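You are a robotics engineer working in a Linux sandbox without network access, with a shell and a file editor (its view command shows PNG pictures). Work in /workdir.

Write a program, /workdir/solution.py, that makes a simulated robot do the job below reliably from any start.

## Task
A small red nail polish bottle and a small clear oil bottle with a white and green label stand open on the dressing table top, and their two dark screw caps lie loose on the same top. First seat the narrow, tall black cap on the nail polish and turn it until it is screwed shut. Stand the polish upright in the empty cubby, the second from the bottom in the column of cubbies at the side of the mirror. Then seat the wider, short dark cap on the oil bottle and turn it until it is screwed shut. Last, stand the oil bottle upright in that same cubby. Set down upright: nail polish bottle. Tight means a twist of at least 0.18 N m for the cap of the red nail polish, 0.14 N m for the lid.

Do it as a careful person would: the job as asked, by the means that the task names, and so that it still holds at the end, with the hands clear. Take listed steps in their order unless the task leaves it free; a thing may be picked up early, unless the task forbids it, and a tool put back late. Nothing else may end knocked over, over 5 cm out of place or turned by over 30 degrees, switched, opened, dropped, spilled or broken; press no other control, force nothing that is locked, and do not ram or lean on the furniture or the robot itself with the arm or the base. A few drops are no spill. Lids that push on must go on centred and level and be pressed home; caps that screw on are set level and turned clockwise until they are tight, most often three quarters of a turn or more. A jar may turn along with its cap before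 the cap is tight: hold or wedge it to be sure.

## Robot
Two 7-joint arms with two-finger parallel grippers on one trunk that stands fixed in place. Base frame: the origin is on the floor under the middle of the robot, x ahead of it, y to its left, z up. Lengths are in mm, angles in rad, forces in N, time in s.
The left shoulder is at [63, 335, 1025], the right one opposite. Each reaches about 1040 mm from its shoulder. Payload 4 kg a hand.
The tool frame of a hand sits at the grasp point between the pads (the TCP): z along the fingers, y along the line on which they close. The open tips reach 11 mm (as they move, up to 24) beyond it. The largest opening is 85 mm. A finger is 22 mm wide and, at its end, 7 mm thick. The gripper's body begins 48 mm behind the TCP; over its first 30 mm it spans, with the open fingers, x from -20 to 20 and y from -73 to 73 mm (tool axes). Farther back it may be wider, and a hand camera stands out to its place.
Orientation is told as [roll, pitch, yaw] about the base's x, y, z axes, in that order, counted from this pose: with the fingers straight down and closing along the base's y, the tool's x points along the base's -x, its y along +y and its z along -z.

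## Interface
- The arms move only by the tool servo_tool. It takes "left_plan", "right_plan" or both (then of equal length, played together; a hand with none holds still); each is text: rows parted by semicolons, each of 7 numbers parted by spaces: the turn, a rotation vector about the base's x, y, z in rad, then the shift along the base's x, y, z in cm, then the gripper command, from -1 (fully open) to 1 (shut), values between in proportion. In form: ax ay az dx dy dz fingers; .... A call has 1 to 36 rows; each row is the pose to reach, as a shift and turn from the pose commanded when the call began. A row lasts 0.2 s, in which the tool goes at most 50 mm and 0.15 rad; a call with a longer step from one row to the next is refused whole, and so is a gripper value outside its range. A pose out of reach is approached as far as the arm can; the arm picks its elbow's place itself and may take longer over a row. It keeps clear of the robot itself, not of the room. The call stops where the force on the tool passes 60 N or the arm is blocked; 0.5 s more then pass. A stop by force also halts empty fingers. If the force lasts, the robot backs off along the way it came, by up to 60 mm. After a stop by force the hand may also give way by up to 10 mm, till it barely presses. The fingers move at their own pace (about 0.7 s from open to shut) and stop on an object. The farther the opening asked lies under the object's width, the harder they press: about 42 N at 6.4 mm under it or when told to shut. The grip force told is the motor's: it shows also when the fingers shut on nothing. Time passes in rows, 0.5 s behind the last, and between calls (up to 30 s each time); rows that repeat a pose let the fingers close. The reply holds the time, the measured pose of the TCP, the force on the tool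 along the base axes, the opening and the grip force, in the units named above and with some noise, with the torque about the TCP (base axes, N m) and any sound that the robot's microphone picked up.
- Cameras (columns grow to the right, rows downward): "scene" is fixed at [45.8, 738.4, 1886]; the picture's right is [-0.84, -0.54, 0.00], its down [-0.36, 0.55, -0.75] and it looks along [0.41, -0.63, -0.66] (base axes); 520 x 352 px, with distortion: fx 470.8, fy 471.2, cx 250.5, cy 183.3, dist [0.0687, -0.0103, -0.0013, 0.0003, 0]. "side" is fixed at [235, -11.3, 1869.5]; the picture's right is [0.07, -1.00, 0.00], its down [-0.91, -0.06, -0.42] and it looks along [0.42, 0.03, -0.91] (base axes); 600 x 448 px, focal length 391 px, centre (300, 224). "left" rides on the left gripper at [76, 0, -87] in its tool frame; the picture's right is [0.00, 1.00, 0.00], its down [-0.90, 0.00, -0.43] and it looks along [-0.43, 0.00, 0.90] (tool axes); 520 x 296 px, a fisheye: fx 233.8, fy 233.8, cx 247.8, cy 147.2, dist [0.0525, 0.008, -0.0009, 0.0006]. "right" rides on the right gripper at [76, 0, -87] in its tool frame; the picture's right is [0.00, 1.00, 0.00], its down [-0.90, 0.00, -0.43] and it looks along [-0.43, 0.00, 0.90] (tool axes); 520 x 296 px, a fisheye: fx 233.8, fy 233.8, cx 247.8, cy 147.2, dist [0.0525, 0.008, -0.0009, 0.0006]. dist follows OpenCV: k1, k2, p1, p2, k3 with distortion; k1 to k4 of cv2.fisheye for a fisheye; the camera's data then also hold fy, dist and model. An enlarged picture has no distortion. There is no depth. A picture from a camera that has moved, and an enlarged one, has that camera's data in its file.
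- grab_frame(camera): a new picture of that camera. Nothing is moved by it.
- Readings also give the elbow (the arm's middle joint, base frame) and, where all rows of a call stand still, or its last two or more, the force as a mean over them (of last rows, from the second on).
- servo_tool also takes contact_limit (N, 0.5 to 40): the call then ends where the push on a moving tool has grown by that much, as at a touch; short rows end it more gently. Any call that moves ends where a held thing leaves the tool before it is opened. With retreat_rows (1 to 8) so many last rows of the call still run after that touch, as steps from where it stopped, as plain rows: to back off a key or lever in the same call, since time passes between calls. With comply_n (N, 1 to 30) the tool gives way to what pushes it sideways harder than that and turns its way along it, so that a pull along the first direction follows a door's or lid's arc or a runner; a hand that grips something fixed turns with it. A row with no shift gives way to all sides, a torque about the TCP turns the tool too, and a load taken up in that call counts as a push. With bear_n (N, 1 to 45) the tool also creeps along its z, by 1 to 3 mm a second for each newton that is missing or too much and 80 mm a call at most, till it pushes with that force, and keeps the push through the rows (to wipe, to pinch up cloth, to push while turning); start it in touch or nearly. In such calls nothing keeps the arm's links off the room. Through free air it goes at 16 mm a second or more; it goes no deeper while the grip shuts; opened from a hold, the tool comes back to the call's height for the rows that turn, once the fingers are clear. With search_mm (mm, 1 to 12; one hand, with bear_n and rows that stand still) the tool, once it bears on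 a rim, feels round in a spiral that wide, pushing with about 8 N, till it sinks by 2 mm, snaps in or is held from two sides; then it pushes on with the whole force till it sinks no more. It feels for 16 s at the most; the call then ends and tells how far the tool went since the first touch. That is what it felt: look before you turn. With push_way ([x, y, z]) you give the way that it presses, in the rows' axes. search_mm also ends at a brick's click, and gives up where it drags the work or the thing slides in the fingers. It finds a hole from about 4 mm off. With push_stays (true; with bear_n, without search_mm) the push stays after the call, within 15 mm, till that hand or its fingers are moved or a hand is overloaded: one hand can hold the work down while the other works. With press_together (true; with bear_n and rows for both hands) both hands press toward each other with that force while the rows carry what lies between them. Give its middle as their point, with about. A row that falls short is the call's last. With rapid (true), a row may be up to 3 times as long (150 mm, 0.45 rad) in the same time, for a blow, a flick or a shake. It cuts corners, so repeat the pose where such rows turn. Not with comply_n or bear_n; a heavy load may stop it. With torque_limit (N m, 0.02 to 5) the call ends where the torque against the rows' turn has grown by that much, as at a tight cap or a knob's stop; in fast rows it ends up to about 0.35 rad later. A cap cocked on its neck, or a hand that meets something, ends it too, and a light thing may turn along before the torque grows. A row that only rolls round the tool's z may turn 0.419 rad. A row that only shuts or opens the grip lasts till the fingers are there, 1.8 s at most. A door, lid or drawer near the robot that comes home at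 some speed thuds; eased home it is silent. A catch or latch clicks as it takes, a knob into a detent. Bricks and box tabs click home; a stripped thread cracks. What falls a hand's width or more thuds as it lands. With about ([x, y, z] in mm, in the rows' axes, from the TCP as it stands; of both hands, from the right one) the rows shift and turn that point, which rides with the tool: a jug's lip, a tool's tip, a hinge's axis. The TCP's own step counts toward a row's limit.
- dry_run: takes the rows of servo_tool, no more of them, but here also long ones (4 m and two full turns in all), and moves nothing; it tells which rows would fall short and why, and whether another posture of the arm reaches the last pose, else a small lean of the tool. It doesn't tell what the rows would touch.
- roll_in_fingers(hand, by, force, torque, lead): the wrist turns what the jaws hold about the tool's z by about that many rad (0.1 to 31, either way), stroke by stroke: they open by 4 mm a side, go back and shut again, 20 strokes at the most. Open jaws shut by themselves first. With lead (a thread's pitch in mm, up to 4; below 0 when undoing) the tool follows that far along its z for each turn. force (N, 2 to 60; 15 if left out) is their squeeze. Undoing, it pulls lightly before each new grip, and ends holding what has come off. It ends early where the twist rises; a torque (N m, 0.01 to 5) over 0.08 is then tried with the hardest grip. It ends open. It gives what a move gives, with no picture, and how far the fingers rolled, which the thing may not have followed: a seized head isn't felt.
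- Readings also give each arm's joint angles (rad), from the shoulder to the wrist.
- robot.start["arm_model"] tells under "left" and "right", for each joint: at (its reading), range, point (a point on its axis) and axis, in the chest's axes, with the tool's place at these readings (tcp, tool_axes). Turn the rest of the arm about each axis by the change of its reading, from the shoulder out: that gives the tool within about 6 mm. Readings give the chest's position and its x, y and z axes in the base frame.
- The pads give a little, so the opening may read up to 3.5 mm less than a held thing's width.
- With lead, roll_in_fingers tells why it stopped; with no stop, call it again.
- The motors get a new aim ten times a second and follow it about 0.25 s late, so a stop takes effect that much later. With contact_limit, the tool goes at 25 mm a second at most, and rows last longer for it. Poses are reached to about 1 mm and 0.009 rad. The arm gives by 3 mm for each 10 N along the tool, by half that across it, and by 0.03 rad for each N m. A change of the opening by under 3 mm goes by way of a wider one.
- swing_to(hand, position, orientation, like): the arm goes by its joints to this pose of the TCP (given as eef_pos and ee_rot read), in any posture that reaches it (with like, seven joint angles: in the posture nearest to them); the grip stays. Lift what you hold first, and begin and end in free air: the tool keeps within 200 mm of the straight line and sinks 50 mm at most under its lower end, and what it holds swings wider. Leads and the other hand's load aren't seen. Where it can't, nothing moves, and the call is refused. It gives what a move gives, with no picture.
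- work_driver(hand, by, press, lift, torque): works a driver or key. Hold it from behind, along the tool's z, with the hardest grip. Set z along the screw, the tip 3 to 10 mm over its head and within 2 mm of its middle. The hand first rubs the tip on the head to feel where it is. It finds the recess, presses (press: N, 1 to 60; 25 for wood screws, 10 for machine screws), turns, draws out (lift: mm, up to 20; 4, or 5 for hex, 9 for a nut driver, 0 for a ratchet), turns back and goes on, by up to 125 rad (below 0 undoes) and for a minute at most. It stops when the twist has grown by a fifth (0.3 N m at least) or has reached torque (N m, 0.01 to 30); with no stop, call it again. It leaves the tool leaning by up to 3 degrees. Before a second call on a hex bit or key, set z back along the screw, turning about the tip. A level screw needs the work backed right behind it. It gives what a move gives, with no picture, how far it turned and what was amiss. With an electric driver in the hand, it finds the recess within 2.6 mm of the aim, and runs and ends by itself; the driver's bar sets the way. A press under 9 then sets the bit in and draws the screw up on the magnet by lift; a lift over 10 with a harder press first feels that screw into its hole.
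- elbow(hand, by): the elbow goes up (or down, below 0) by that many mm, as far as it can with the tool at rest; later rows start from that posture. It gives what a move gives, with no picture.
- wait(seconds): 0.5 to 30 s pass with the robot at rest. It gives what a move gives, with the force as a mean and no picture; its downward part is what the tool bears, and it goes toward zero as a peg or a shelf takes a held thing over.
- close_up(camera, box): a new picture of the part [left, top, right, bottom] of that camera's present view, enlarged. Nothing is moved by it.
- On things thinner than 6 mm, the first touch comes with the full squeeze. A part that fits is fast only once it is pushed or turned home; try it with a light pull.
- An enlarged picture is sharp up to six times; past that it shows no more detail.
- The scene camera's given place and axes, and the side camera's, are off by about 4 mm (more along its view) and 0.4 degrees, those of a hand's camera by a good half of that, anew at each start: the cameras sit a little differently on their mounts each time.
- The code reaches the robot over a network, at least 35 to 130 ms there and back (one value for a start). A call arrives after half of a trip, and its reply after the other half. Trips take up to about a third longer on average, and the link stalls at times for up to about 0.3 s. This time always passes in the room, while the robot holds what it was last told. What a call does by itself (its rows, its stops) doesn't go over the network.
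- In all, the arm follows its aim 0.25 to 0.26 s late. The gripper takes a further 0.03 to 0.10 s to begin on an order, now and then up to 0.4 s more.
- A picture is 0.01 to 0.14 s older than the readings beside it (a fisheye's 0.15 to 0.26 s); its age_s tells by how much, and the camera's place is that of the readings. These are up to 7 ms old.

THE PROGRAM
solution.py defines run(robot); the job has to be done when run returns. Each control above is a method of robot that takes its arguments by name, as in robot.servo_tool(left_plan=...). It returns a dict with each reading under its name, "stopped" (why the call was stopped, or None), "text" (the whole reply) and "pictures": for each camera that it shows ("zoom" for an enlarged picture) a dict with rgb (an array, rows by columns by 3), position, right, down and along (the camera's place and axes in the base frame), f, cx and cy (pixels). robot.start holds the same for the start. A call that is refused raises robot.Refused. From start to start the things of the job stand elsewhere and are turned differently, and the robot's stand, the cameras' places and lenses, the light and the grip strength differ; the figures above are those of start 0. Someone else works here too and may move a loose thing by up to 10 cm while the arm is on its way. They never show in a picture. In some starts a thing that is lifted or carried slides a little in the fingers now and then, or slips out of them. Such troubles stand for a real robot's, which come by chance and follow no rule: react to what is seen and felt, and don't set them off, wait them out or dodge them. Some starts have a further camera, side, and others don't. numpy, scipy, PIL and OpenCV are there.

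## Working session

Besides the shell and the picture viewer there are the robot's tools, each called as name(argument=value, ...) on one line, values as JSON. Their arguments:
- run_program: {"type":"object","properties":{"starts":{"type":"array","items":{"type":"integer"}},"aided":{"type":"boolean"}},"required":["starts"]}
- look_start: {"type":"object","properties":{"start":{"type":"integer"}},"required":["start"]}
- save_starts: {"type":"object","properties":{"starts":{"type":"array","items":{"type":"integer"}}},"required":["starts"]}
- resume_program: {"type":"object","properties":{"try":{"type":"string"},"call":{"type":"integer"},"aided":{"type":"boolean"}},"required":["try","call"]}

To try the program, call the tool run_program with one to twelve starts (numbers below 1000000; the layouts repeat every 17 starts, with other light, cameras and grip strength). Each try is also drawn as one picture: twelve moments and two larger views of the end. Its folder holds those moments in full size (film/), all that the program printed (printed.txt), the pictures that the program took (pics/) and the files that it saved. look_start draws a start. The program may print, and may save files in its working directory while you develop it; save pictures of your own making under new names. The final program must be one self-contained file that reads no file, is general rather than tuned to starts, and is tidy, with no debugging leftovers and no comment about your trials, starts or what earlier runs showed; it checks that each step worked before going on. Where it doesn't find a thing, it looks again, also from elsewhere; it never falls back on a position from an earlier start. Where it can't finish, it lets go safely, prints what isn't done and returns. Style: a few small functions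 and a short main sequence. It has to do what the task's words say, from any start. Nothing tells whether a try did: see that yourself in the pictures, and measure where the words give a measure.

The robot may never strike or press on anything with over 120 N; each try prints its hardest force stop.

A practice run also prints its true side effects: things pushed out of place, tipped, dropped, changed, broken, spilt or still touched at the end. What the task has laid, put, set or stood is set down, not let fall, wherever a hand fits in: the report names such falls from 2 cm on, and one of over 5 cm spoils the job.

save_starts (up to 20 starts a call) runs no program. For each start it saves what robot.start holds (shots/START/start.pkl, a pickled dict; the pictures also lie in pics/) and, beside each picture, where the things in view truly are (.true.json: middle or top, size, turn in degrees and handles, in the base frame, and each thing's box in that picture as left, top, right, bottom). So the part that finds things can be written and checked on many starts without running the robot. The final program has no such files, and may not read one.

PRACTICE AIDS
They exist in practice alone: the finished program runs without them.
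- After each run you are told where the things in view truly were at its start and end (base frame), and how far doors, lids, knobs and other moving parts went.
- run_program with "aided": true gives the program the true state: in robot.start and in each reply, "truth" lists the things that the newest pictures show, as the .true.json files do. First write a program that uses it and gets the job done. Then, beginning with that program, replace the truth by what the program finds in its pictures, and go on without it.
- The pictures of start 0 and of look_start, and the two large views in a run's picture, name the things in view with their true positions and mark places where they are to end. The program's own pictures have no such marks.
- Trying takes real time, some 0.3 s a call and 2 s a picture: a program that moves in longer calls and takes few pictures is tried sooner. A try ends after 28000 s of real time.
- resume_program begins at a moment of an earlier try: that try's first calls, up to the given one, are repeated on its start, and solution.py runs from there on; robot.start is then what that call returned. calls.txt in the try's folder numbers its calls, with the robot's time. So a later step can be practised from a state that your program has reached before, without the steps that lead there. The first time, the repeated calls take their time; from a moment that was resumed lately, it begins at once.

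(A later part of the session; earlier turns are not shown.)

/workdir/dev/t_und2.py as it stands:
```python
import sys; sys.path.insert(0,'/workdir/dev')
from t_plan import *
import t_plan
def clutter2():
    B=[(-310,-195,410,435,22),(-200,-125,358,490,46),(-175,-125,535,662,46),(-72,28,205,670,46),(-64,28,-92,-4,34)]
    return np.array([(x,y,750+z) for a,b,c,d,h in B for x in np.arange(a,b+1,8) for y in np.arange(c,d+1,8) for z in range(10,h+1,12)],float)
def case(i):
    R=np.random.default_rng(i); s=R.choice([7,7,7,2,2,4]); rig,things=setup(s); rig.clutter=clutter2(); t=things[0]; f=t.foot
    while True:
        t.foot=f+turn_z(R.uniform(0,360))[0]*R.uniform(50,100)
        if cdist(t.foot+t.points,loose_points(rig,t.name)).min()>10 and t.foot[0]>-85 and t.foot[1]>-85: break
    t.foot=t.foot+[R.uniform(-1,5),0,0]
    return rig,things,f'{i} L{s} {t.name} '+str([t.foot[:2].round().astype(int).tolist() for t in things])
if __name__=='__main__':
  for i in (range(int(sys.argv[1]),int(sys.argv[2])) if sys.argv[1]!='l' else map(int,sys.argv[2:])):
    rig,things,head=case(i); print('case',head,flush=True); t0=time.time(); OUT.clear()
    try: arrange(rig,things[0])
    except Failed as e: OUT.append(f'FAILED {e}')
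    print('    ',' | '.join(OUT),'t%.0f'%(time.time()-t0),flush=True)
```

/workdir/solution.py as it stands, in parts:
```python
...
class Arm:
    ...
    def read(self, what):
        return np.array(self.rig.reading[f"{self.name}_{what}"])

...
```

```bash
cd /workdir && cat src/d_plan.py
```

```text
# ---------------------------------------------------------------- room to move

def finger_reach(opening):
    """How far the fingertips stand beyond the tool point."""
    return np.sqrt(57 ** 2 - (opening / 2 - 5) ** 2) - 33.5


def hand_boxes(opening):
    """Boxes round the fingers, the camera and the housings, in the tool's frame."""
    tip, inner = finger_reach(opening), opening / 2
    finger = [[(-11, inner, tip - 18), (11, inner + 9, tip)],
              [(-11, inner, tip - 40), (11, inner + 13, tip - 18)],
              [(-14, inner, tip - 55), (14, inner + 33, tip - 39)],
              [(-18, 0, -92), (18, 65 + opening / 8, tip - 68)]]
    return np.sort(finger + [np.multiply(box, [1, -1, 1]) for box in finger]
                   + [[(-54, -18, -124), (-31, 18, -86)], [(63, -14, -118), (86, 14, -84)],
                      [(86, -14, -118), (100, 14, -98)], [(37, -48, -170), (82, 48, -142)]], axis=1)


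@functools.cache
def hand_points(opening):
    return np.concatenate([list(itertools.product(*(np.linspace(a, b, 2 + int(abs(b - a) / 30))
                                                    for a, b in zip(*box)))) for box in hand_boxes(opening)])


def arm_balls(links):
    """Middles and radii of balls that fill the arm, in each of its postures."""
    shoulder, elbow, wrist, point, axes = links
    balls = np.concatenate([np.linspace(shoulder, elbow, 9), np.linspace(elbow, wrist, 7),
                            np.linspace(wrist, point - 135 * axes[:, :, 2], 7)])
    return balls.reshape(-1, 3), np.repeat([60, 55, 42], np.multiply([9, 7, 7], len(point)))


def box_gaps(points, boxes):
    """Distance of each point from the nearest box."""
    beyond = np.maximum(np.maximum(boxes[:, 0, :, None] - points.T, points.T - boxes[:, 1, :, None]), 0)
    return np.sqrt(np.square(beyond).sum(1).min(0))


def loose_points(rig, ignore):
    """Points all over the clutter and the things that have been seen, but for the one named."""
    return np.vstack([rig.clutter, -UP] + [thing.foot + thing.points for thing in rig.things
                                           if thing.name != ignore and thing.foot is not None])


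def obstacles(arm, other, ignore):
    """Balls, as middles and radii, for the trunk and the other arm in a posture, and for all on the table."""
    rig = arm.rig
    links = rig.other(arm).links(other)
    balls, radii = arm_balls(links)
    hand = links[3] + hand_points(30) @ links[4][0].T
    trunk = rig.from_base(np.linspace([0, 0, 700], [0, 0, 1800], 30))
    loose = loose_points(rig, ignore)
    return [(np.vstack([balls, trunk, hand]), np.concatenate([radii, [40] * len(trunk), [1] * len(hand)])),
            (loose, np.ones(len(loose)))]


def gaps(arm, postures, opening, other, ignore=None, load=NOTHING):
    """The least distance of the arm and its load from the furniture, the rest of the robot and loose things."""
    *_, point, axes = links = arm.links(postures)
    hand, load = (np.concatenate(point[:, None] + points @ axes.swapaxes(1, 2))
                  for points in (hand_points(round(opening)), load))
    balls, radii = arm_balls(links)
    balls, radii = np.vstack([balls, load]), np.append(radii, np.zeros(len(load)))
    yield min(box_gaps(hand, FURNITURE).min(), (box_gaps(balls, FURNITURE) - radii).min())
    for middles, sizes in obstacles(arm, other, ignore):
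        gap = ((cdist(balls, middles) - sizes).min(1) - radii).min()
        step, near = np.nonzero(cdist(point - 70 * axes[:, :, 2], middles) - sizes < 200)
        local = np.einsum("ni,nij->nj", middles[near] - point[step], axes[step])
        yield (box_gaps(local, hand_boxes(opening)) - sizes[near]).min(initial=gap)


def slack(arm, postures, opening, other, ignore=None, load=NOTHING, spare=0.0):
    """1 where the arm has ample room all along the postures, down to 0 where it has none."""
    distances = gaps(arm, postures, opening, other, ignore, load)
    if postures is None or next(distances) < 1.5 + spare:
        return 0.0
    return float(np.clip((min(distances) - spare - 1) / 10, 0, 1))


def ease(postures):
    """1 where the joints keep well off their stops and the wrist is well bent, down to 0."""
    margin = min((postures - JOINT_LOW).min(), (JOINT_HIGH - postures).min(), abs(postures[:, 5]).min() - 0.15)
    return min((margin - 0.07) / 0.1, 1.0)


def along(arm, poses, bend):
    """Postures along straight moves through the poses, or None if the joints can't follow."""
    points, axes = [], []
    for (p, a), (q, b) in zip(poses, poses[1:] or poses):
        turn = cv2.Rodrigues(b @ a.T)[0].ravel()
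        steps = np.linspace(0, 1, 2 + int(max(np.linalg.norm(q - p) / 16, np.linalg.norm(turn) / 0.2)))
        points += [p + (q - p) * step for step in steps]
        axes += [cv2.Rodrigues(turn * step)[0] @ a for step in steps]
    postures = arm.postures(np.array(points), np.array(axes), bend)
    if postures is None or ease(postures) <= 0 or abs(np.diff(postures, axis=0)).max() > 0.5:
        return None
    return postures


def best(options):
    """Of (slack, option) pairs, the first with ample room, else the one with the most."""
    winner = (0.0, None)
    for option in options:
        if option[0] > winner[0]:
            winner = option
        if winner[0] >= 1:
            break
    return winner


def routes(arm, goal):
    """Free ways by the joints to a posture: the straight one first, then ever wider detours."""
    start, other = arm.read("joint angles"), arm.rig.other(arm).read("joint angles")
    least = np.minimum(list(gaps(arm, np.array([start, goal]), arm.opening, other)), 17) - 1

    def free(a, b):
        postures = np.linspace(a, b, 3 + int(abs(b - a).max() / 0.07))[1:]
        return (arm.links(postures)[3][:, 2].min() > TOP + 70
                and all(gap > limit for gap, limit in zip(gaps(arm, postures, arm.opening, other), least)))

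    if free(start, goal):
        yield [start, goal]
    for spread in np.linspace(0.1, 0.8, 300):
        detour = (arm.rig.random.normal(size=(2, 7)) * [1, 0.7, 0, 1, 1, 1, 0.5] - [0, 1, 0, 0, 0, 0, 0]) * spread
        first, second = np.clip([start, goal] + detour, JOINT_LOW + 0.1, JOINT_HIGH - 0.1)
        if free(start, first) and free(second, goal) and free(first, second):
            yield [start, first, second, goal]


def travel(arm, goal):
    """Swing the empty hand to a posture, in hops short enough to keep to the checked way."""
    for attempt, hop in enumerate((0.9, 0.5, 1.2, 0.3) * 2):
        if all(abs(a - b).max() < limit for a, b, limit
               in zip(arm.links(goal), arm.links(arm.read("joint angles")), (1, 30, 15, 15, 0.05))):
            return
        route = next(itertools.islice(routes(arm, goal), attempt ** 2 // 2, None), None)
        if route is None:
            break
        with contextlib.suppress(Failed):
            for a, b in zip(route, route[1:]):
                for posture in np.linspace(a, b, 2 + int(abs(b - a)[:6].max() / hop))[1:]:
                    arm.swing(posture)
            return
    raise Failed(f"the {arm.name} arm found no free way")


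def viewpoint(arm, targets, earlier):
    """A posture from which the hand's camera sees the targets well, away from earlier places."""
    low, high = [-1.2, -0.5, 0, 0.5, -1.3, 0.3, -2.8], [1.2, 1, 0, 2.3, 1.3, 1.9, 2.8]
    postures = arm.rig.random.uniform(low, high, (20000, 7))
    *_, point, axes = arm.links(postures)
    camera = point + axes @ arm.camera["position"]
    u, v = np.moveaxis(project(arm.camera, (targets - point[:, None]) @ axes), -1, 0)
    rays = camera[:, None] - targets
    seen = ((abs(u - arm.camera["cx"]) < 220) & (v > 15) & (v < FINGER_ROW)
            & (abs(unit(rays)[..., 2] - 0.73) < 0.23) & ~hidden(camera[:, None], targets))
    cost = (np.linalg.norm(rays, axis=2).mean(1) / 200 - 8 * seen.mean(1)
            + 0.15 * np.linalg.norm(postures - arm.read("joint angles"), axis=1)
            + 2 * np.exp(-cdist(camera, earlier) / 200).sum(1) + 99 * (point[:, 2] < TOP + 180))
    other = arm.rig.other(arm).read("joint angles")
    for posture in postures[np.argsort(cost)[:300]]:
        if slack(arm, posture, arm.opening, other, spare=40):
            return posture
    raise Failed(f"no place for the {arm.name} hand to look from")


# ---------------------------------------------------------------- choosing grips

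def hand_axes(heading, dip):
    """Tool axes for fingers that point along a heading, 'dip' degrees down, the camera on top."""
    cos, sin = np.cos(np.radians(dip)), np.sin(np.radians(dip))
    return turn_z(heading) @ [[sin, 0, cos], [0, -1, 0], [cos, 0, -sin]]


def pad_height(dip):
    """How low the pads can hold a thing with the fingertips clear of the table."""
    return 4 + PAD_DEPTH * np.sin(np.radians(dip)) + 11 * abs(np.cos(np.radians(dip)))


def way_out(point, axes, thing):
    """Tool points from a grip backward: just clear of the thing, then in free air."""
    short = point - axes[:, 2] * (thing.width / 2 + 42)
    return short, short - 45 * axes[:, 2] * [1, 1, 0] + UP * (70 if point[2] < SHELF else 15)


@dataclass
class Grip:
    """A way to take a thing; with a dip over 90 the hand leans over a lying one, ready to stand it up."""
    arm: Arm
    thing: Thing
    heading: float
    dip: float
    bend: int
    roll: float = 0.0  # degrees that the hand leans round the thing's axis

    def __post_init__(self):
        self.aim()

    def aim(self):
        """Go by where the thing was last seen; a lying one is taken by its sides or by its ends."""
        thing, ahead, depth = self.thing, 0, PAD_DEPTH
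        if thing.lies:
            self.heading += (np.degrees(np.arctan2(*thing.axis[1::-1])) - self.heading + 45) % 90 - 45
        self.axes = cv2.Rodrigues(thing.axis * np.radians(self.roll))[0] @ hand_axes(self.heading, self.dip)
        by_ends = abs(thing.axis @ self.axes[:, 1]) > 0.7
        self.span = thing.height if by_ends else thing.width
        if self.dip > 90 and not by_ends:
            ahead = max(thing.grip_height, pad_height(self.dip - 90)) - thing.height / 2
        height = max(0 if thing.lies else thing.grip_height, pad_height(self.dip)) + 0.38 * abs(self.roll)
        if self.dip == TIP_DIP:  # higher up, to keep the hand off the table
            height, depth = 25.2, 3
        pads = turn_z(self.heading) @ [ahead, 0, height]
        self.foot, self.reach = thing.foot, pads - self.axes[:, 2] * (finger_reach(self.span) - depth)

    @property
    def opening(self):
        return self.span + 16

    @property
    def point(self):
        return self.foot + self.reach

    @property
    def poses(self):
        """The tool's way in; from above, it first turns through a stroke."""
        short, free = way_out(self.point, self.axes, self.thing)
        turns = (STROKE / 2, -STROKE / 2) if self.dip == 90 else (0,)
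        return [(free, turn_z(turn) @ self.axes) for turn in turns] + [(short, self.axes), (self.point, self.axes)]

    def postures(self):
        return along(self.arm, self.poses, self.bend)

    @property
    def strain(self):
        """How far the joints are from the middle of their ranges."""
        return np.square(self.postures[-1] - [0, 0, 0, 1.4, 0, self.bend, 0]) @ [0, 0, 0, 2, 0.3, 1, 0.2]

    def slack(self, other=PARKED):
        if self.postures is None or not slack(self.arm, self.postures[:1], self.opening, other, spare=16):
            return 0.0
        return min(ease(self.postures), slack(self.arm, self.postures, self.opening, other, self.thing.name))

    def goes_on_as(self, other):
        """Whether the other grip is this one, with hand and thing moved together."""
        return ((self.arm, self.bend) == (other.arm, other.bend)
                and abs(self.thing.axis @ self.axes - other.thing.axis @ other.axes).max() < 0.05)


def grips(arms, thing, dips=None, other=PARKED, wanted=bool):
    """The possible grips as (slack, grip), those that suit the joints best first."""
    step = 90 if thing.lies else 5 if thing.under_hutch else 15
    usual, rolls = (LYING_DIPS, (0, -ROLL, ROLL)) if thing.lies else (STANDING_DIPS, (0,))
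    found = [Grip(arm, thing, heading, dip, bend, roll) for arm in arms for bend in (-1, 1)
             for dip in dips or usual for heading in range(-180, 180, step) for roll in rolls]
    found = [grip for grip in found if grip.opening < 85 and wanted(grip) and grip.postures is not None]
    for grip in sorted(found, key=lambda grip: grip.strain + grip.arm.rig.whim()):
        if room := grip.slack(other):
            yield room, grip


def carry_way(grip, point, axes, other=PARKED):
    """(slack, poses) of the lowest good way to bring the gripped thing to just over a tool pose."""
    thing, start = grip.thing, grip.point
    load = (thing.points + grip.foot - start) @ grip.axes
    rise = grip.axes[:, 2] / grip.axes[2, 2] if grip.dip in UNDER_DIPS else UP  # out from under the hutch first

    def option(lift):
        if point[2] > SHELF:
            over = point + UP * 30
            way = [(start + rise * lift, grip.axes), (over - 120 * unit(axes[:, 2] * [1, 1, 0]), axes), (over, axes)]
        else:
            height = max(start[2], point[2]) + lift
            way = [(start + rise * (height - start[2]), grip.axes), (np.append(point[:2], height), axes)]
        postures = along(grip.arm, [(start + rise * 5, grip.axes)] + way, grip.bend)
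        return slack(grip.arm, postures, grip.span, other, thing.name, load), way

    return best(map(option, (30, 60, 105, 160)))


def pickups(rig, thing, wanted=bool):
    """The grips by which a thing can be taken away, as (slack, grip)."""
    if not thing.under_hutch:
        return list(grips(rig.arms, thing, wanted=lambda take: wanted(take) and take.dip not in UNDER_DIPS))
    return [(room / 2 if take.dip == TIP_DIP else room, take) for room, take in grips(rig.arms, thing, wanted=wanted)
            if carry_way(take, take.point - take.axes[:, 2] * [110, 110, 0], take.axes)[0]]


def plan_carry(rig, takes, targets):
    """One of the pickups, a way and a last grip that bring its thing to be as one of the targets, or None."""
    def options():
        for target in targets if takes else []:
            puts = grips(rig.arms, target,
                         wanted=lambda put: not put.roll and any(take.goes_on_as(put) for _, take in takes))
            pairs = [(min(a, b), take, put) for b, put in puts for a, take in takes if take.goes_on_as(put)]
            pairs.sort(key=lambda pair: (-pair[0], abs(pair[1].heading - pair[2].heading) > 45,
                                         pair[1].strain + pair[2].strain + rig.whim()))
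            for room, take, put in pairs[:12]:
                way_room, way = carry_way(take, put.point, put.axes)
                yield min(room, way_room), (take, way, put)

    return best(options())[1]


def free_places(rig, thing, room=48):
    """The thing upright at places on the table that are well clear of all else, the nearest first."""
    places = level_grid((FRONT + 50, HUTCH - 40), (RIGHT + 50, LEFT - 50), TOP, 35).reshape(-1, 3)
    places = places[cdist(places, loose_points(rig, thing.name)).min(1) > room]
    places = sorted(places, key=lambda place: np.linalg.norm(place - thing.foot) + 30 * rig.whim())
    return [thing.at(place) for place in places]


def plan_standing_up(rig, thing):
    """A carry that stands a fallen thing up or, failing that, lays it so that the next one can."""
    def stand(pose, roll=0):
        takes = pickups(rig, pose, lambda grip: grip.dip > 110 and abs(grip.roll) == roll)
        return plan_carry(rig, takes, free_places(rig, pose)[:36:3])

    def lay(roll):
        return plan_carry(rig, pickups(rig, thing, lambda grip: abs(grip.roll) == roll), filter(stand, poses))

    poses = [place.at(place.foot, turn_z(heading)[0])
             for place in free_places(rig, thing, 56)[::2] for heading in range(0, 360, 30)]
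    if not thing.lies:
        return plan_carry(rig, pickups(rig, thing), poses)
    return stand(thing) or lay(0) or stand(thing, ROLL) or lay(ROLL)


def turning_grips(hold):
    """(slack, grip) for the other hand on the cap as it sits on the held bottle, a whole stroke long."""
    arm, bottle, holder = hold.arm.rig.other(hold.arm), hold.thing, hold.postures[-1]
    for offset in (0, 30, -30, 60, -60, 90, -90):
        grip = Grip(arm, bottle.cap.at(hold.foot + UP * bottle.seat), hold.heading + offset, 90, 1)
        (free, first), (_, last), *_ = grip.poses
        postures = along(arm, [(free, last), (free, first), (grip.point, first), (grip.point, last)], 1)
        room = slack(arm, postures, bottle.cap.width + 10, holder, bottle.name)
        if room and grip.postures is not None and slack(arm, grip.postures[:1], grip.opening, holder, spare=16):
            yield min(2.5 * room, ease(postures)), grip  # the hands know each other's place well


def holds(rig, places):
    """(slack, hold, turn): grips for holding the bottle from the side at one of the places and turning its cap."""
    for place, dip in itertools.product(places, HOLD_DIPS):
        for room, hold in grips(rig.arms, place, [dip]):
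            turn_room, turn = best(turning_grips(hold))
            if min(room, turn_room) > 0.1:
                yield min(room, turn_room), hold, turn


def plan_fetch(hold, turn, cap):
    """(slack, (grip, way)) for taking the cap from above and bringing it over the held bottle."""
    holder, mouth = hold.postures[-1], turn.point + UP * (hold.thing.height - hold.thing.seat)

    def option(room, take):
        way_room, way = carry_way(take, mouth, turn.poses[0][1], holder)
        return min(room, 2 * way_room), (take, way)

    takes = grips([turn.arm], cap, [90], holder, lambda grip: grip.bend == 1)
    return (1, None) if hold.thing.capped else best(itertools.starmap(option, itertools.islice(takes, 8)))


def places_to_fetch_from(hold, turn):
    """Free places for the cap, out of the holding hand's way, that the turning hand reaches."""
    for place in free_places(hold.arm.rig, hold.thing.cap)[::2]:
        aside = cdist([place.foot], np.linspace(hold.foot, hold.foot - 250 * hold.axes[:, 2])).min()
        if aside > 90 and plan_fetch(hold, turn, place)[0] >= 1:
            yield place


def work_plans(rig, bottle):
    """(slack, (work, carry)): the grips for the work where all stands, or else a carry that makes it possible."""
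    clear_of_edges = min(bottle.foot[0] - FRONT, bottle.foot[1] - RIGHT) > 20
    here = []
    for room, hold, turn in holds(rig, [bottle] * bool(clear_of_edges)):
        fetch_room, fetch = plan_fetch(hold, turn, bottle.cap)
        here.append((room, hold, turn))
        yield 2 * min(room, fetch_room), ((hold, turn, fetch), None)
    for room, hold, turn in [] if bottle.capped else sorted(here, key=lambda plan: -plan[0])[:3]:
        if carry := plan_carry(rig, pickups(rig, bottle.cap), places_to_fetch_from(hold, turn)):
            yield 1.5 * room, (None, carry)
    takes, enough = pickups(rig, bottle), 0.2
    places = free_places(rig, bottle) if takes else []
    for cap_stays, some in ((True, places[:40:2]), (False, places)):
        for room, hold, turn in holds(rig, some):
            if cap_stays and room > enough:
                room = min(room, plan_fetch(hold, turn, bottle.cap)[0])
            if room > enough and (carry := plan_carry(rig, takes, [hold.thing])):
                enough = room + 0.05
                yield room, (None, carry)
```

```bash
cd /workdir && cat src/e_work.py
```

```text
# ---------------------------------------------------------------- looking

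def find_dresser(rig):
    """Set the dresser's frame from the pictures; the hands turn and look again if it is not clear."""
    pics = [rig.reading["pictures"][name] for name in ("left", "right", "scene")]
    for turn in (0.7, -1.4, 0.0):
        fit, pose = fit_dresser(pics, rough_dresser_pose(pics))
        if fit > 0.27:
            rig.overview = [dict(pic) for pic in pics]
            rig.reframe(pose, rig.overview)
            return
        for arm in rig.arms:
            arm.slide(UP * 30, UP * turn)
            pics.append(arm.picture())
    raise Failed("the dresser was not found")


def look(arm, thing, reach, fitter=fit_thing):
    """Find the thing in a close-up of the place where it was, and tell how far off that place it is."""
    arm.rig.call("wait", seconds=0.5)  # a picture is older than its readings, so the hand must be at rest
    pic = arm.close_up(thing.foot + thing.middle, reach + thing.height / 2 + 15)
    fit, seen = fitter(pic, thing, reach)
    DEBUG.look(arm, thing, pic, fit, seen, fitter)
    if fit < thing.least_fit:
        raise Failed(f"the {thing.name} is not where it was expected")
    shift = seen.foot - thing.foot
    thing.foot, thing.axis, thing.capped = seen.foot, seen.axis, seen.capped
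    return shift


def view_table(arm, earlier):
    """Close-ups of the whole top from a new viewpoint; after the first two, from where it sees under the hutch."""
    targets = table_grid(140, back=HUTCH if len(earlier) < 2 else WALL)[:4]
    make_way(arm)
    travel(arm, viewpoint(arm, targets.reshape(-1, 3), earlier))
    return [arm.close_up(np.array([(FRONT + HUTCH) / 2, y, TOP + 15]), 200)
            for y in np.linspace(RIGHT + 130, LEFT - 160, 3)]


def confirm(arm, thing, views, grid):
    """Look closely at the likeliest places for the thing; its foot stays None if it is at none."""
    may_lie = thing.lost_at is not None or len(views) > 2
    guises = thing.guises(20) if may_lie else [thing.at(None)]
    fits = np.max([np.mean([grid_fits(pics, guise, grid) for pics in views], axis=0) - 0.03 * guise.lies
                   for guise in guises if guise.capped == thing.capped], axis=0)
    if thing.lost_at is not None:
        fits -= np.linalg.norm((grid - thing.lost_at)[..., :2], axis=2) / 2500
    fits[KDTree(loose_points(arm.rig, thing.name)).query(grid + UP * 10)[0] < 8] = -1
    fits[hidden(views[-1][0]["position"], grid + thing.middle)] = -1
    for axis in [thing.axis] * 3:
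        if fits.max() == -1:
            break
        thing.foot, thing.axis = grid.reshape(-1, 3)[fits.argmax()], axis
        DEBUG.say('likely', thing.name, thing.foot, fits.max())
        with contextlib.suppress(Failed):
            look(arm, thing, 18, recognise)
            if may_lie or thing.upright:
                return
        fits[np.linalg.norm(grid - thing.foot, axis=2) < 25] = -1
    thing.foot, thing.axis = None, UP


def survey(rig):
    """Find the things on the table and what else lies there, from as many viewpoints as it takes."""
    everything = rig.bottles + [bottle.cap for bottle in rig.bottles]
    for thing in everything:
        thing.foot = thing.foot if thing.shelved else None
    views, areas = [], [table_grid(3.0, back=HUTCH + 15)] + [table_grid(3.0, front=HUTCH)] * bool(rig.failures)
    for arm in rig.arms * 3:
        views.append(view_table(arm, [pics[0]["position"] for pics in views] or NOTHING))
        if len(views) == 2:
            pics = sum(views, rig.overview)
            rig.reframe(fit_dresser(pics, np.zeros(3), (5.0, 2.0, 1.0))[1], pics)
        for area, thing in itertools.product(areas, everything):
            if len(views) > 1 and thing.foot is None and thing in rig.things:
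                confirm(arm, thing, views, area)
        missing = [thing.name for thing in rig.things if thing.foot is None]
        if not missing:
            border = max(11, 4 + 7 * rig.failures)  # in the end the fingers may brush what is right beside a thing
            rig.clutter = find_clutter(sum(views, []), [thing for thing in rig.things if not thing.shelved], border)
            return
    raise Failed(f"the {missing[0]} was not found")


def search_cubby(rig, bottle):
    """Look for the bottle in the cubby, from where a hand would reach for a thing in front of it."""
    bottle.foot, front = None, bottle.at(np.array([HUTCH - 20, 0, SHELF]))
    for _, grip in itertools.islice(grips(rig.arms, front, [25], wanted=lambda grip: abs(grip.heading) < 40), 4):
        approach(grip)
        views = [[grip.arm.close_up(np.array([0, 0, SHELF + 40]), 130)]]
        confirm(grip.arm, bottle, views, level_grid((HUTCH, WALL - 20), (-HALF_CUBBY, HALF_CUBBY), SHELF, 3.0))
        if bottle.shelved:
            return


# ---------------------------------------------------------------- handling

def make_way(arm):
    """Park the other arm; this one goes first if it stands in its way."""
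    try:
        travel(arm.rig.other(arm), PARKED)
    except Failed:
        travel(arm, PARKED)
        travel(arm.rig.other(arm), PARKED)


def approach(grip):
    """Bring the open hand to where a grip begins."""
    arm = grip.arm
    if arm.rig.other(arm).grip is None:
        make_way(arm)
    arm.fingers(grip.opening)
    travel(arm, grip.postures[0])


def measure(grip, thing):
    """Measure where the thing is, from where a grip begins."""
    arm, first = grip.arm, grip.arm.axes
    look(arm, thing, 16)
    if grip.dip == 90:  # a second look with the hand turned cancels the camera's own offset
        arm.move(*grip.poses[1])
        offset = np.linalg.solve((arm.axes - first)[:2, :2], look(arm, thing, 8)[:2])
        DEBUG.say('offset', offset)
        if np.linalg.norm(offset) > 7:
            raise Failed(f"the {thing.name} has moved")
        thing.foot = thing.foot - np.append(arm.axes[:2, :2] @ offset, 0)


def grasp(grip):
    """Take the thing with full force, after a last look at it."""
    arm, thing = grip.arm, grip.thing
    approach(grip)
    measure(grip, thing)
    grip.aim()
    arm.grip = grip
    arm.move(*grip.poses[-2])
    if np.linalg.norm(look(arm, thing, 10)) > 7:
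        raise Failed(f"the {thing.name} has moved")
    if grip.dip != 90:
        grip.aim()
    arm.move(grip.point, grip.axes, step=10, contact_limit=6)
    arm.fingers(0)
    check_grip(arm)
    thing.foot = centred(arm, grip.foot)


def centred(arm, foot):
    """The foot of a held thing, moved to midway between the fingers."""
    return foot - arm.axes[:, 1] * ((foot - arm.point) @ arm.axes[:, 1]) * [1, 1, 0]


def holds_something(arm):
    return arm.opening == 0 and arm.read("gripper_width") > 4


def check_grip(arm):
    if not -6 < arm.read("gripper_width") - arm.grip.span < 2.5:
        raise Failed(f"the {arm.name} hand does not hold the {arm.grip.thing.name}")


def follow(arm, way):
    """Carry the held thing through the poses, noting the way back."""
    for point, axes in way:
        arm.trail.append((arm.point, arm.axes))
        arm.move(point, axes)
        check_grip(arm)


def touch_down(arm, height, beyond=7):
    """Lower the held thing until it bears on something, which is expected at this height of the tool."""
    while arm.point[2] > height - beyond and holds_something(arm):
        before = arm.point[2]
        stopped = arm.slide(-UP * min(24, before - height + beyond + 1), step=0.7, contact_limit=2)
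        DEBUG.say('touch', stopped, arm.point[2] - height, arm.read('gripper_width'))
        if stopped and holds_something(arm) and (arm.point[2] < height + 2 or before - arm.point[2] < 1.5):
            return
    raise Failed(f"the {arm.grip.thing.name} was not set down")


def release(arm):
    """Open the hand and draw it back the way such a grip comes in."""
    grip, arm.grip, arm.trail = arm.grip, None, []
    arm.fingers(grip.opening)
    for point in way_out(arm.point, arm.axes, grip.thing):
        arm.slide(point - arm.point, step=15)


def put_back(arm):
    """Set what the hand still carries down where it came from; it may hang lower than it did."""
    (point, _), *way = arm.trail
    for pose in way[::-1]:
        arm.move(*pose, contact_limit=5)
    touch_down(arm, point[2])


def let_go(rig):
    """Put back what is still carried, and free both hands, the upper one first."""
    for arm in sorted((arm for arm in rig.arms if arm.grip), key=lambda arm: -arm.grip.dip):
        if arm.trail:
            with contextlib.suppress(Failed):
                if holds_something(arm):
                    put_back(arm)
            arm.grip.thing.lost_at = arm.point
        release(arm)


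def carry(plan):
    """Set a thing down as planned, and see that it rests there as it should."""
    if not plan:
        raise Failed("no way was found to bring the things to where they are needed")
    take, way, put = plan
    thing = take.thing
    DEBUG.say('carry', thing.name, take, put)
    grasp(take)
    follow(take.arm, carry_way(take, put.point, put.axes)[1] or way)
    if take.arm.point[2] > put.point[2] + 40:
        follow(take.arm, [(put.point + UP * 30, put.axes)])
    touch_down(take.arm, put.point[2])
    thing.foot, thing.axis, thing.lost_at = put.foot, put.thing.axis, put.foot
    release(take.arm)
    look(take.arm, thing, 24, recognise)
    if put.thing.upright and not thing.upright:
        raise Failed(f"the {thing.name} has fallen over")
    thing.lost_at = None if thing.upright else thing.foot


# ---------------------------------------------------------------- screwing a cap on

def arrange(rig, bottle):
    """Bring bottle and cap to where one hand can hold the bottle and the other can fetch and turn the cap."""
    for _ in range(5):
        work, first = best(work_plans(rig, bottle))[1] or (None, None)
        if work:
            return work
        carry(first)
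    raise Failed(f"the {bottle.name} and its cap could not be brought within reach")


def seat(take, way, mouth):
    """Fetch the cap, lower it on the neck and feel round till it has sunk over it; mouth() is the neck's top."""
    arm, axes = take.arm, way[-1][1]
    grasp(take)
    reach = axes @ arm.axes.T @ (take.thing.foot - arm.point)
    DEBUG.say('in hand', reach)
    follow(arm, carry_way(take, mouth() - reach, axes, arm.rig.other(arm).read("joint angles"))[1] or way)
    rim = (mouth() - reach)[2]
    for radius in (2.5, 3.5, 5.0):
        arm.move(np.append((mouth() - reach)[:2], rim + 9), step=10)
        touch_down(arm, rim, beyond=17)
        rim = max(rim, arm.point[2])
        if arm.point[2] > rim - 3.2:
            arm.play([(np.zeros(3), np.zeros(3))] * 3, bear_n=3, search_mm=radius)
            check_grip(arm)
        DEBUG.say('seat', radius, arm.point - mouth() + reach, rim - (mouth() - reach)[2], arm.rig.reading['stopped'])
        if arm.point[2] < rim - 3.2:
            arm.trail = []
            return
    raise Failed("the cap did not sink over the neck")


def felt_twist(arm):
    """The clockwise twist that the hand puts on the cap, as a mean over some readings."""
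    return np.mean([arm.rig.call("wait", seconds=0.5)[f"{arm.name}_wrist_torque"][2] for _ in range(6)])


def regrip(turn, mouth):
    """Open a little, turn back to the start of a stroke, and take the cap again."""
    arm, arm.grip = turn.arm, turn
    arm.fingers(turn.thing.width + 10)
    arm.move(np.append(mouth()[:2], turn.point[2] + 1), turn.poses[0][1])
    arm.fingers(0)
    check_grip(arm)


def run_down(turn, mouth):
    """Turn the seated cap clockwise, stroke by stroke, till it begins to bite."""
    arm = turn.arm
    for _ in range(8):
        regrip(turn, mouth)
        stopped = arm.slide(np.zeros(3), -UP * np.radians(STROKE), bear_n=3, torque_limit=0.08)
        DEBUG.say('stroke', stopped, (arm.point - mouth())[:2], arm.point[2] - turn.point[2], arm.read('wrist_torque'), arm.read('gripper_width'))
        if stopped:
            return


def tighten(turn, mouth, twist):
    """Turn the cap on in small steps till it takes well over the twist."""
    arm, holder, felt = turn.arm, turn.arm.rig.other(turn.arm), [0.0]
    width = holder.read("gripper_width")
    for step in range(30):
        if step % 10 == 0:
            regrip(turn, mouth)
        arm.slide(np.zeros(3), -UP * np.clip(1.6 * twist - felt[-1], 0.06, 0.15))
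        felt.append(felt_twist(arm))
        DEBUG.say('twist', felt[-1], arm.read('ft_force'), holder.read('gripper_width'), arm.read('grasp_force'))
        if felt[-1] > 1.4 * twist or sum(value > 1.2 * twist for value in felt) > 2:
            return
        if holder.read("gripper_width") < width - 2:
            break
    if sum(value > 1.1 * twist for value in felt) < 2:
        raise Failed(f"the {turn.thing.name} took only {max(felt):.2f} N m")


def screw_shut(rig, bottle):
    """One hand holds the bottle; the other seats the cap, unless it is on already, and turns it."""
    hold, turn, fetch = arrange(rig, bottle)
    DEBUG.say('plan', hold, turn, fetch and fetch[0])
    grasp(hold)
    turn.foot = bottle.foot + UP * bottle.seat
    approach(turn)
    measure(turn, bottle)
    DEBUG.say('in holder', (bottle.foot - hold.arm.point) @ hold.arm.axes)
    mouth = hold.arm.rider(centred(hold.arm, bottle.foot) + UP * bottle.height)
    if fetch:
        seat(*fetch, mouth)
        bottle.capped, mouth = True, hold.arm.rider(turn.arm.point)
    run_down(turn, mouth)
    tighten(turn, mouth, bottle.twist)
    bottle.tight = True
    let_go(rig)


def shelve(rig, bottle):
    """Stand the bottle in the cubby: the first one to a side, the second as far from it as is easy."""
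    taken = [thing.foot[1] for thing in rig.things if thing.shelved]
    sides = np.sign(taken[0]) * np.array([-25, -15, -35, -45]) if taken else (45, 35, -45, -35)
    places = [bottle.at(np.array([HUTCH + depth, y, SHELF])) for depth in (52, 42, 32) for y in sides]
    if not bottle.shelved:
        carry(plan_carry(rig, pickups(rig, bottle), places))


def check_shelved(rig, bottle):
    """See that the bottle still stands in the cubby; one that was found elsewhere is put back first."""
    shelve(rig, bottle)
    bottle.lost_at = bottle.foot
    search_cubby(rig, bottle)
    if not (bottle.shelved and bottle.upright):
        raise Failed(f"the {bottle.name} does not stand in the cubby")
    bottle.lost_at = None


# ---------------------------------------------------------------- the job

def take_stock(rig):
    """Look afresh, first in the cubby for what was lost there, and stand up what has fallen over."""
    for thing in rig.things:
        if thing.lost_at is not None and thing.lost_at[2] >= SHELF:
            search_cubby(rig, thing)
    survey(rig)
    for thing in rig.things:
        for _ in range(4):
            if not thing.upright:
                carry(plan_standing_up(rig, thing))
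        thing.lost_at = None


def attempt(rig, step, bottle):
    """Do a step; if it goes wrong, let go, take stock and try again."""
    for failures in range(8):
        rig.failures = failures
        try:
            if failures or bottle.foot is None:
                take_stock(rig)
            return step(rig, bottle)
        except Failed as why:
            print(f"Trying again: {why}.")
            DEBUG.failed(rig)
            let_go(rig)
    raise Failed("it failed again and again")


def run(robot):
    polish, oil = make_bottles()
    rig = Rig(robot, [polish, oil])
    steps = {"screw the nail polish shut": (screw_shut, polish),
             "stand the nail polish in the cubby": (shelve, polish),
             "screw the oil bottle shut": (screw_shut, oil),
             "stand the oil bottle in the cubby": (shelve, oil),
             "check that the nail polish still stands there": (check_shelved, polish)}
    try:
        find_dresser(rig)
        for name in list(steps):
            attempt(rig, *steps[name])
            DEBUG.say('done', name)
            del steps[name]
    except Failed as why:
        print(f"Not done: {'; '.join(steps)} ({why}).")
    with contextlib.suppress(Failed):
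        for arm in rig.arms:
            make_way(arm)
    DEBUG.end(rig)
```

```bash
cd /workdir && cat > dev/final.sh <<'EOF'
#!/bin/bash
cd /workdir; cat src/*.py | grep -v 'DEBUG\.' > solution.py
python3 -c "import ast;ast.parse(open('/workdir/solution.py').read())"; wc -l solution.py; awk 'length>120{print FILENAME": "FNR}' solution.py
python3 -m pyflakes solution.py 2>/dev/null
EOF
chmod +x dev/final.sh; cp -r src dev/keep/v8 ; dev/final.sh; cat dev/t_edge.py; tail -30 /tmp/a.txt | cut -c1-200
```

```text
1296 solution.py
import sys; sys.path.insert(0,'/workdir/dev')
from t_und2 import *
def case(i):
    R=np.random.default_rng(i)
    while True:
        s=R.integers(17); rig,things=setup(s); rig.clutter=clutter2(); t=things[0]; f=t.foot
        for _ in range(30):
            t.foot=f+turn_z(R.uniform(0,360))[0]*R.uniform(50,100); x,y,_=t.foot
            gap=cdist(t.foot+t.points,loose_points(rig,t.name)).min()
            if gap>6 and x>-358 and y>(-106 if x<-84 else -86) and (x<-345 or y<-90 or gap<13):
                return rig,things,f'{i} L{s} gap{gap:.0f} '+str([t.foot[:2].round().astype(int).tolist() for t in things[::2]])
if __name__=='__main__':
  for i in map(int,sys.argv[1:]):
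    rig,things,head=case(i); print('case',head,flush=True); t0=time.time(); OUT.clear()
    try: h=arrange(rig,things[0]); OUT.append('HOLD '+gs(h[0]))
    except Failed as e: OUT.append(f'FAILED {e}')
    print('    ',' | '.join(OUT),'t%.0f'%(time.time()-t0),flush=True)
     HOLD r[-345  -68]h120d10b-1 t0
case 11 L2 gap24 [[-101, -93], [-146, 162]]
     nail l[-101  -93]h0d25b-1>l[-249  -68]h30d25b-1 lift30 s1.0 | HOLD r[-249  -68]h120d10b-1 t7
case 12 L10 gap7 [[-119, 340], [-344, -57]]
     FAILED no carry t1
case 13 L15 gap12 [[-233, 217], [-231, 259]]
     nail r[-233  217]h90d25b-1>r[-319  177]h75d25b-1 lift30 s1.0 | tall l[-299  241]h45d60b1>l[-284   72]h75d60b1 lift60 s1.0 | HOLD r[-319  177]h30d10b-1 t32
case 14 L2 gap7 [[-83, -80], [-146, 162]]
     nail r[-83 -80]h-20d16b1>r[-249  -68]h0d16b1 lift30 s0.3 | HOLD r[-249  -68]h120d10b-1 t23
case 15 L15 gap11 [[-278, 216], [-231, 259]]
     nail r[-278  216]h105d25b1>r[-319  177]h105d25b1 lift30 s0.8 | tall l[-299  241]h45d60b1>l[-284   72]h75d60b1 lift60 s1.0 | HOLD r[-319  177]h30d10b-1 t26
case 16 L9 gap80 [[-348, 87], [-214, 126]]
     nail l[-348   87]h45d60b1>l[-319  -68]h0d60b1 lift30 s1.0 | HOLD r[-319  -68]h90d10b-1 t20
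case 17 L12 gap115 [[-192, -101], [-140, 249]]
     nail r[-192 -101]h-15d60b1>r[-319   72]h30d60b1 lift30 s1.0 | tall r[-299  241]h105d25b-1>r[-179  107]h60d25b-1 lift30 s1.0 | HOLD l[-319   72]h-30d10b-1 t74
case 18 L15 gap11 [[-302, 208], [-231, 259]]
     nail r[-302  208]h105d25b-1>r[-319  177]h75d25b-1 lift30 s1.0 | tall l[-299  241]h45d60b1>l[-284   72]h75d60b1 lift60 s1.0 | HOLD r[-319  177]h30d10b-1 t28
case 19 L10 gap6 [[-118, 341], [-344, -57]]
     FAILED no carry t1
case 20 L15 gap10 [[-256, 230], [-231, 259]]
     nail l[-256  230]h30d60b1>l[-319  177]h75d60b1 lift60 s0.5 | tall l[-299  241]h45d60b1>l[-284   72]h75d60b1 lift60 s1.0 | HOLD r[-319  177]h30d10b-1 t28
case 21 L5 gap39 [[-357, 254], [-286, -58]]
     TIMEOUT
case 22 L6 gap8 [[-260, 15], [-339, 60]]
     nail l[-260   15]h45d60b1>l[-319  -68]h90d60b1 lift30 s0.6 | HOLD r[-319  -68]h120d10b-1 t16
case 23 L0 gap85 [[-358, 134], [-344, 247]]
     nail l[-358  134]h-135d60b1>l[-319  -68]h-105d60b1 lift30 s1.0 | HOLD r[-319  -68]h90d10b-1 t27
case 24 L6 gap27 [[-355, 113], [-339, 60]]
     nail l[-355  113]h-60d60b1>l[-319  -68]h-90d60b1 lift105 s1.0 | HOLD r[-319  -68]h120d10b-1 t13
case 25 L9 gap12 [[-311, 210], [-214, 126]]
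```

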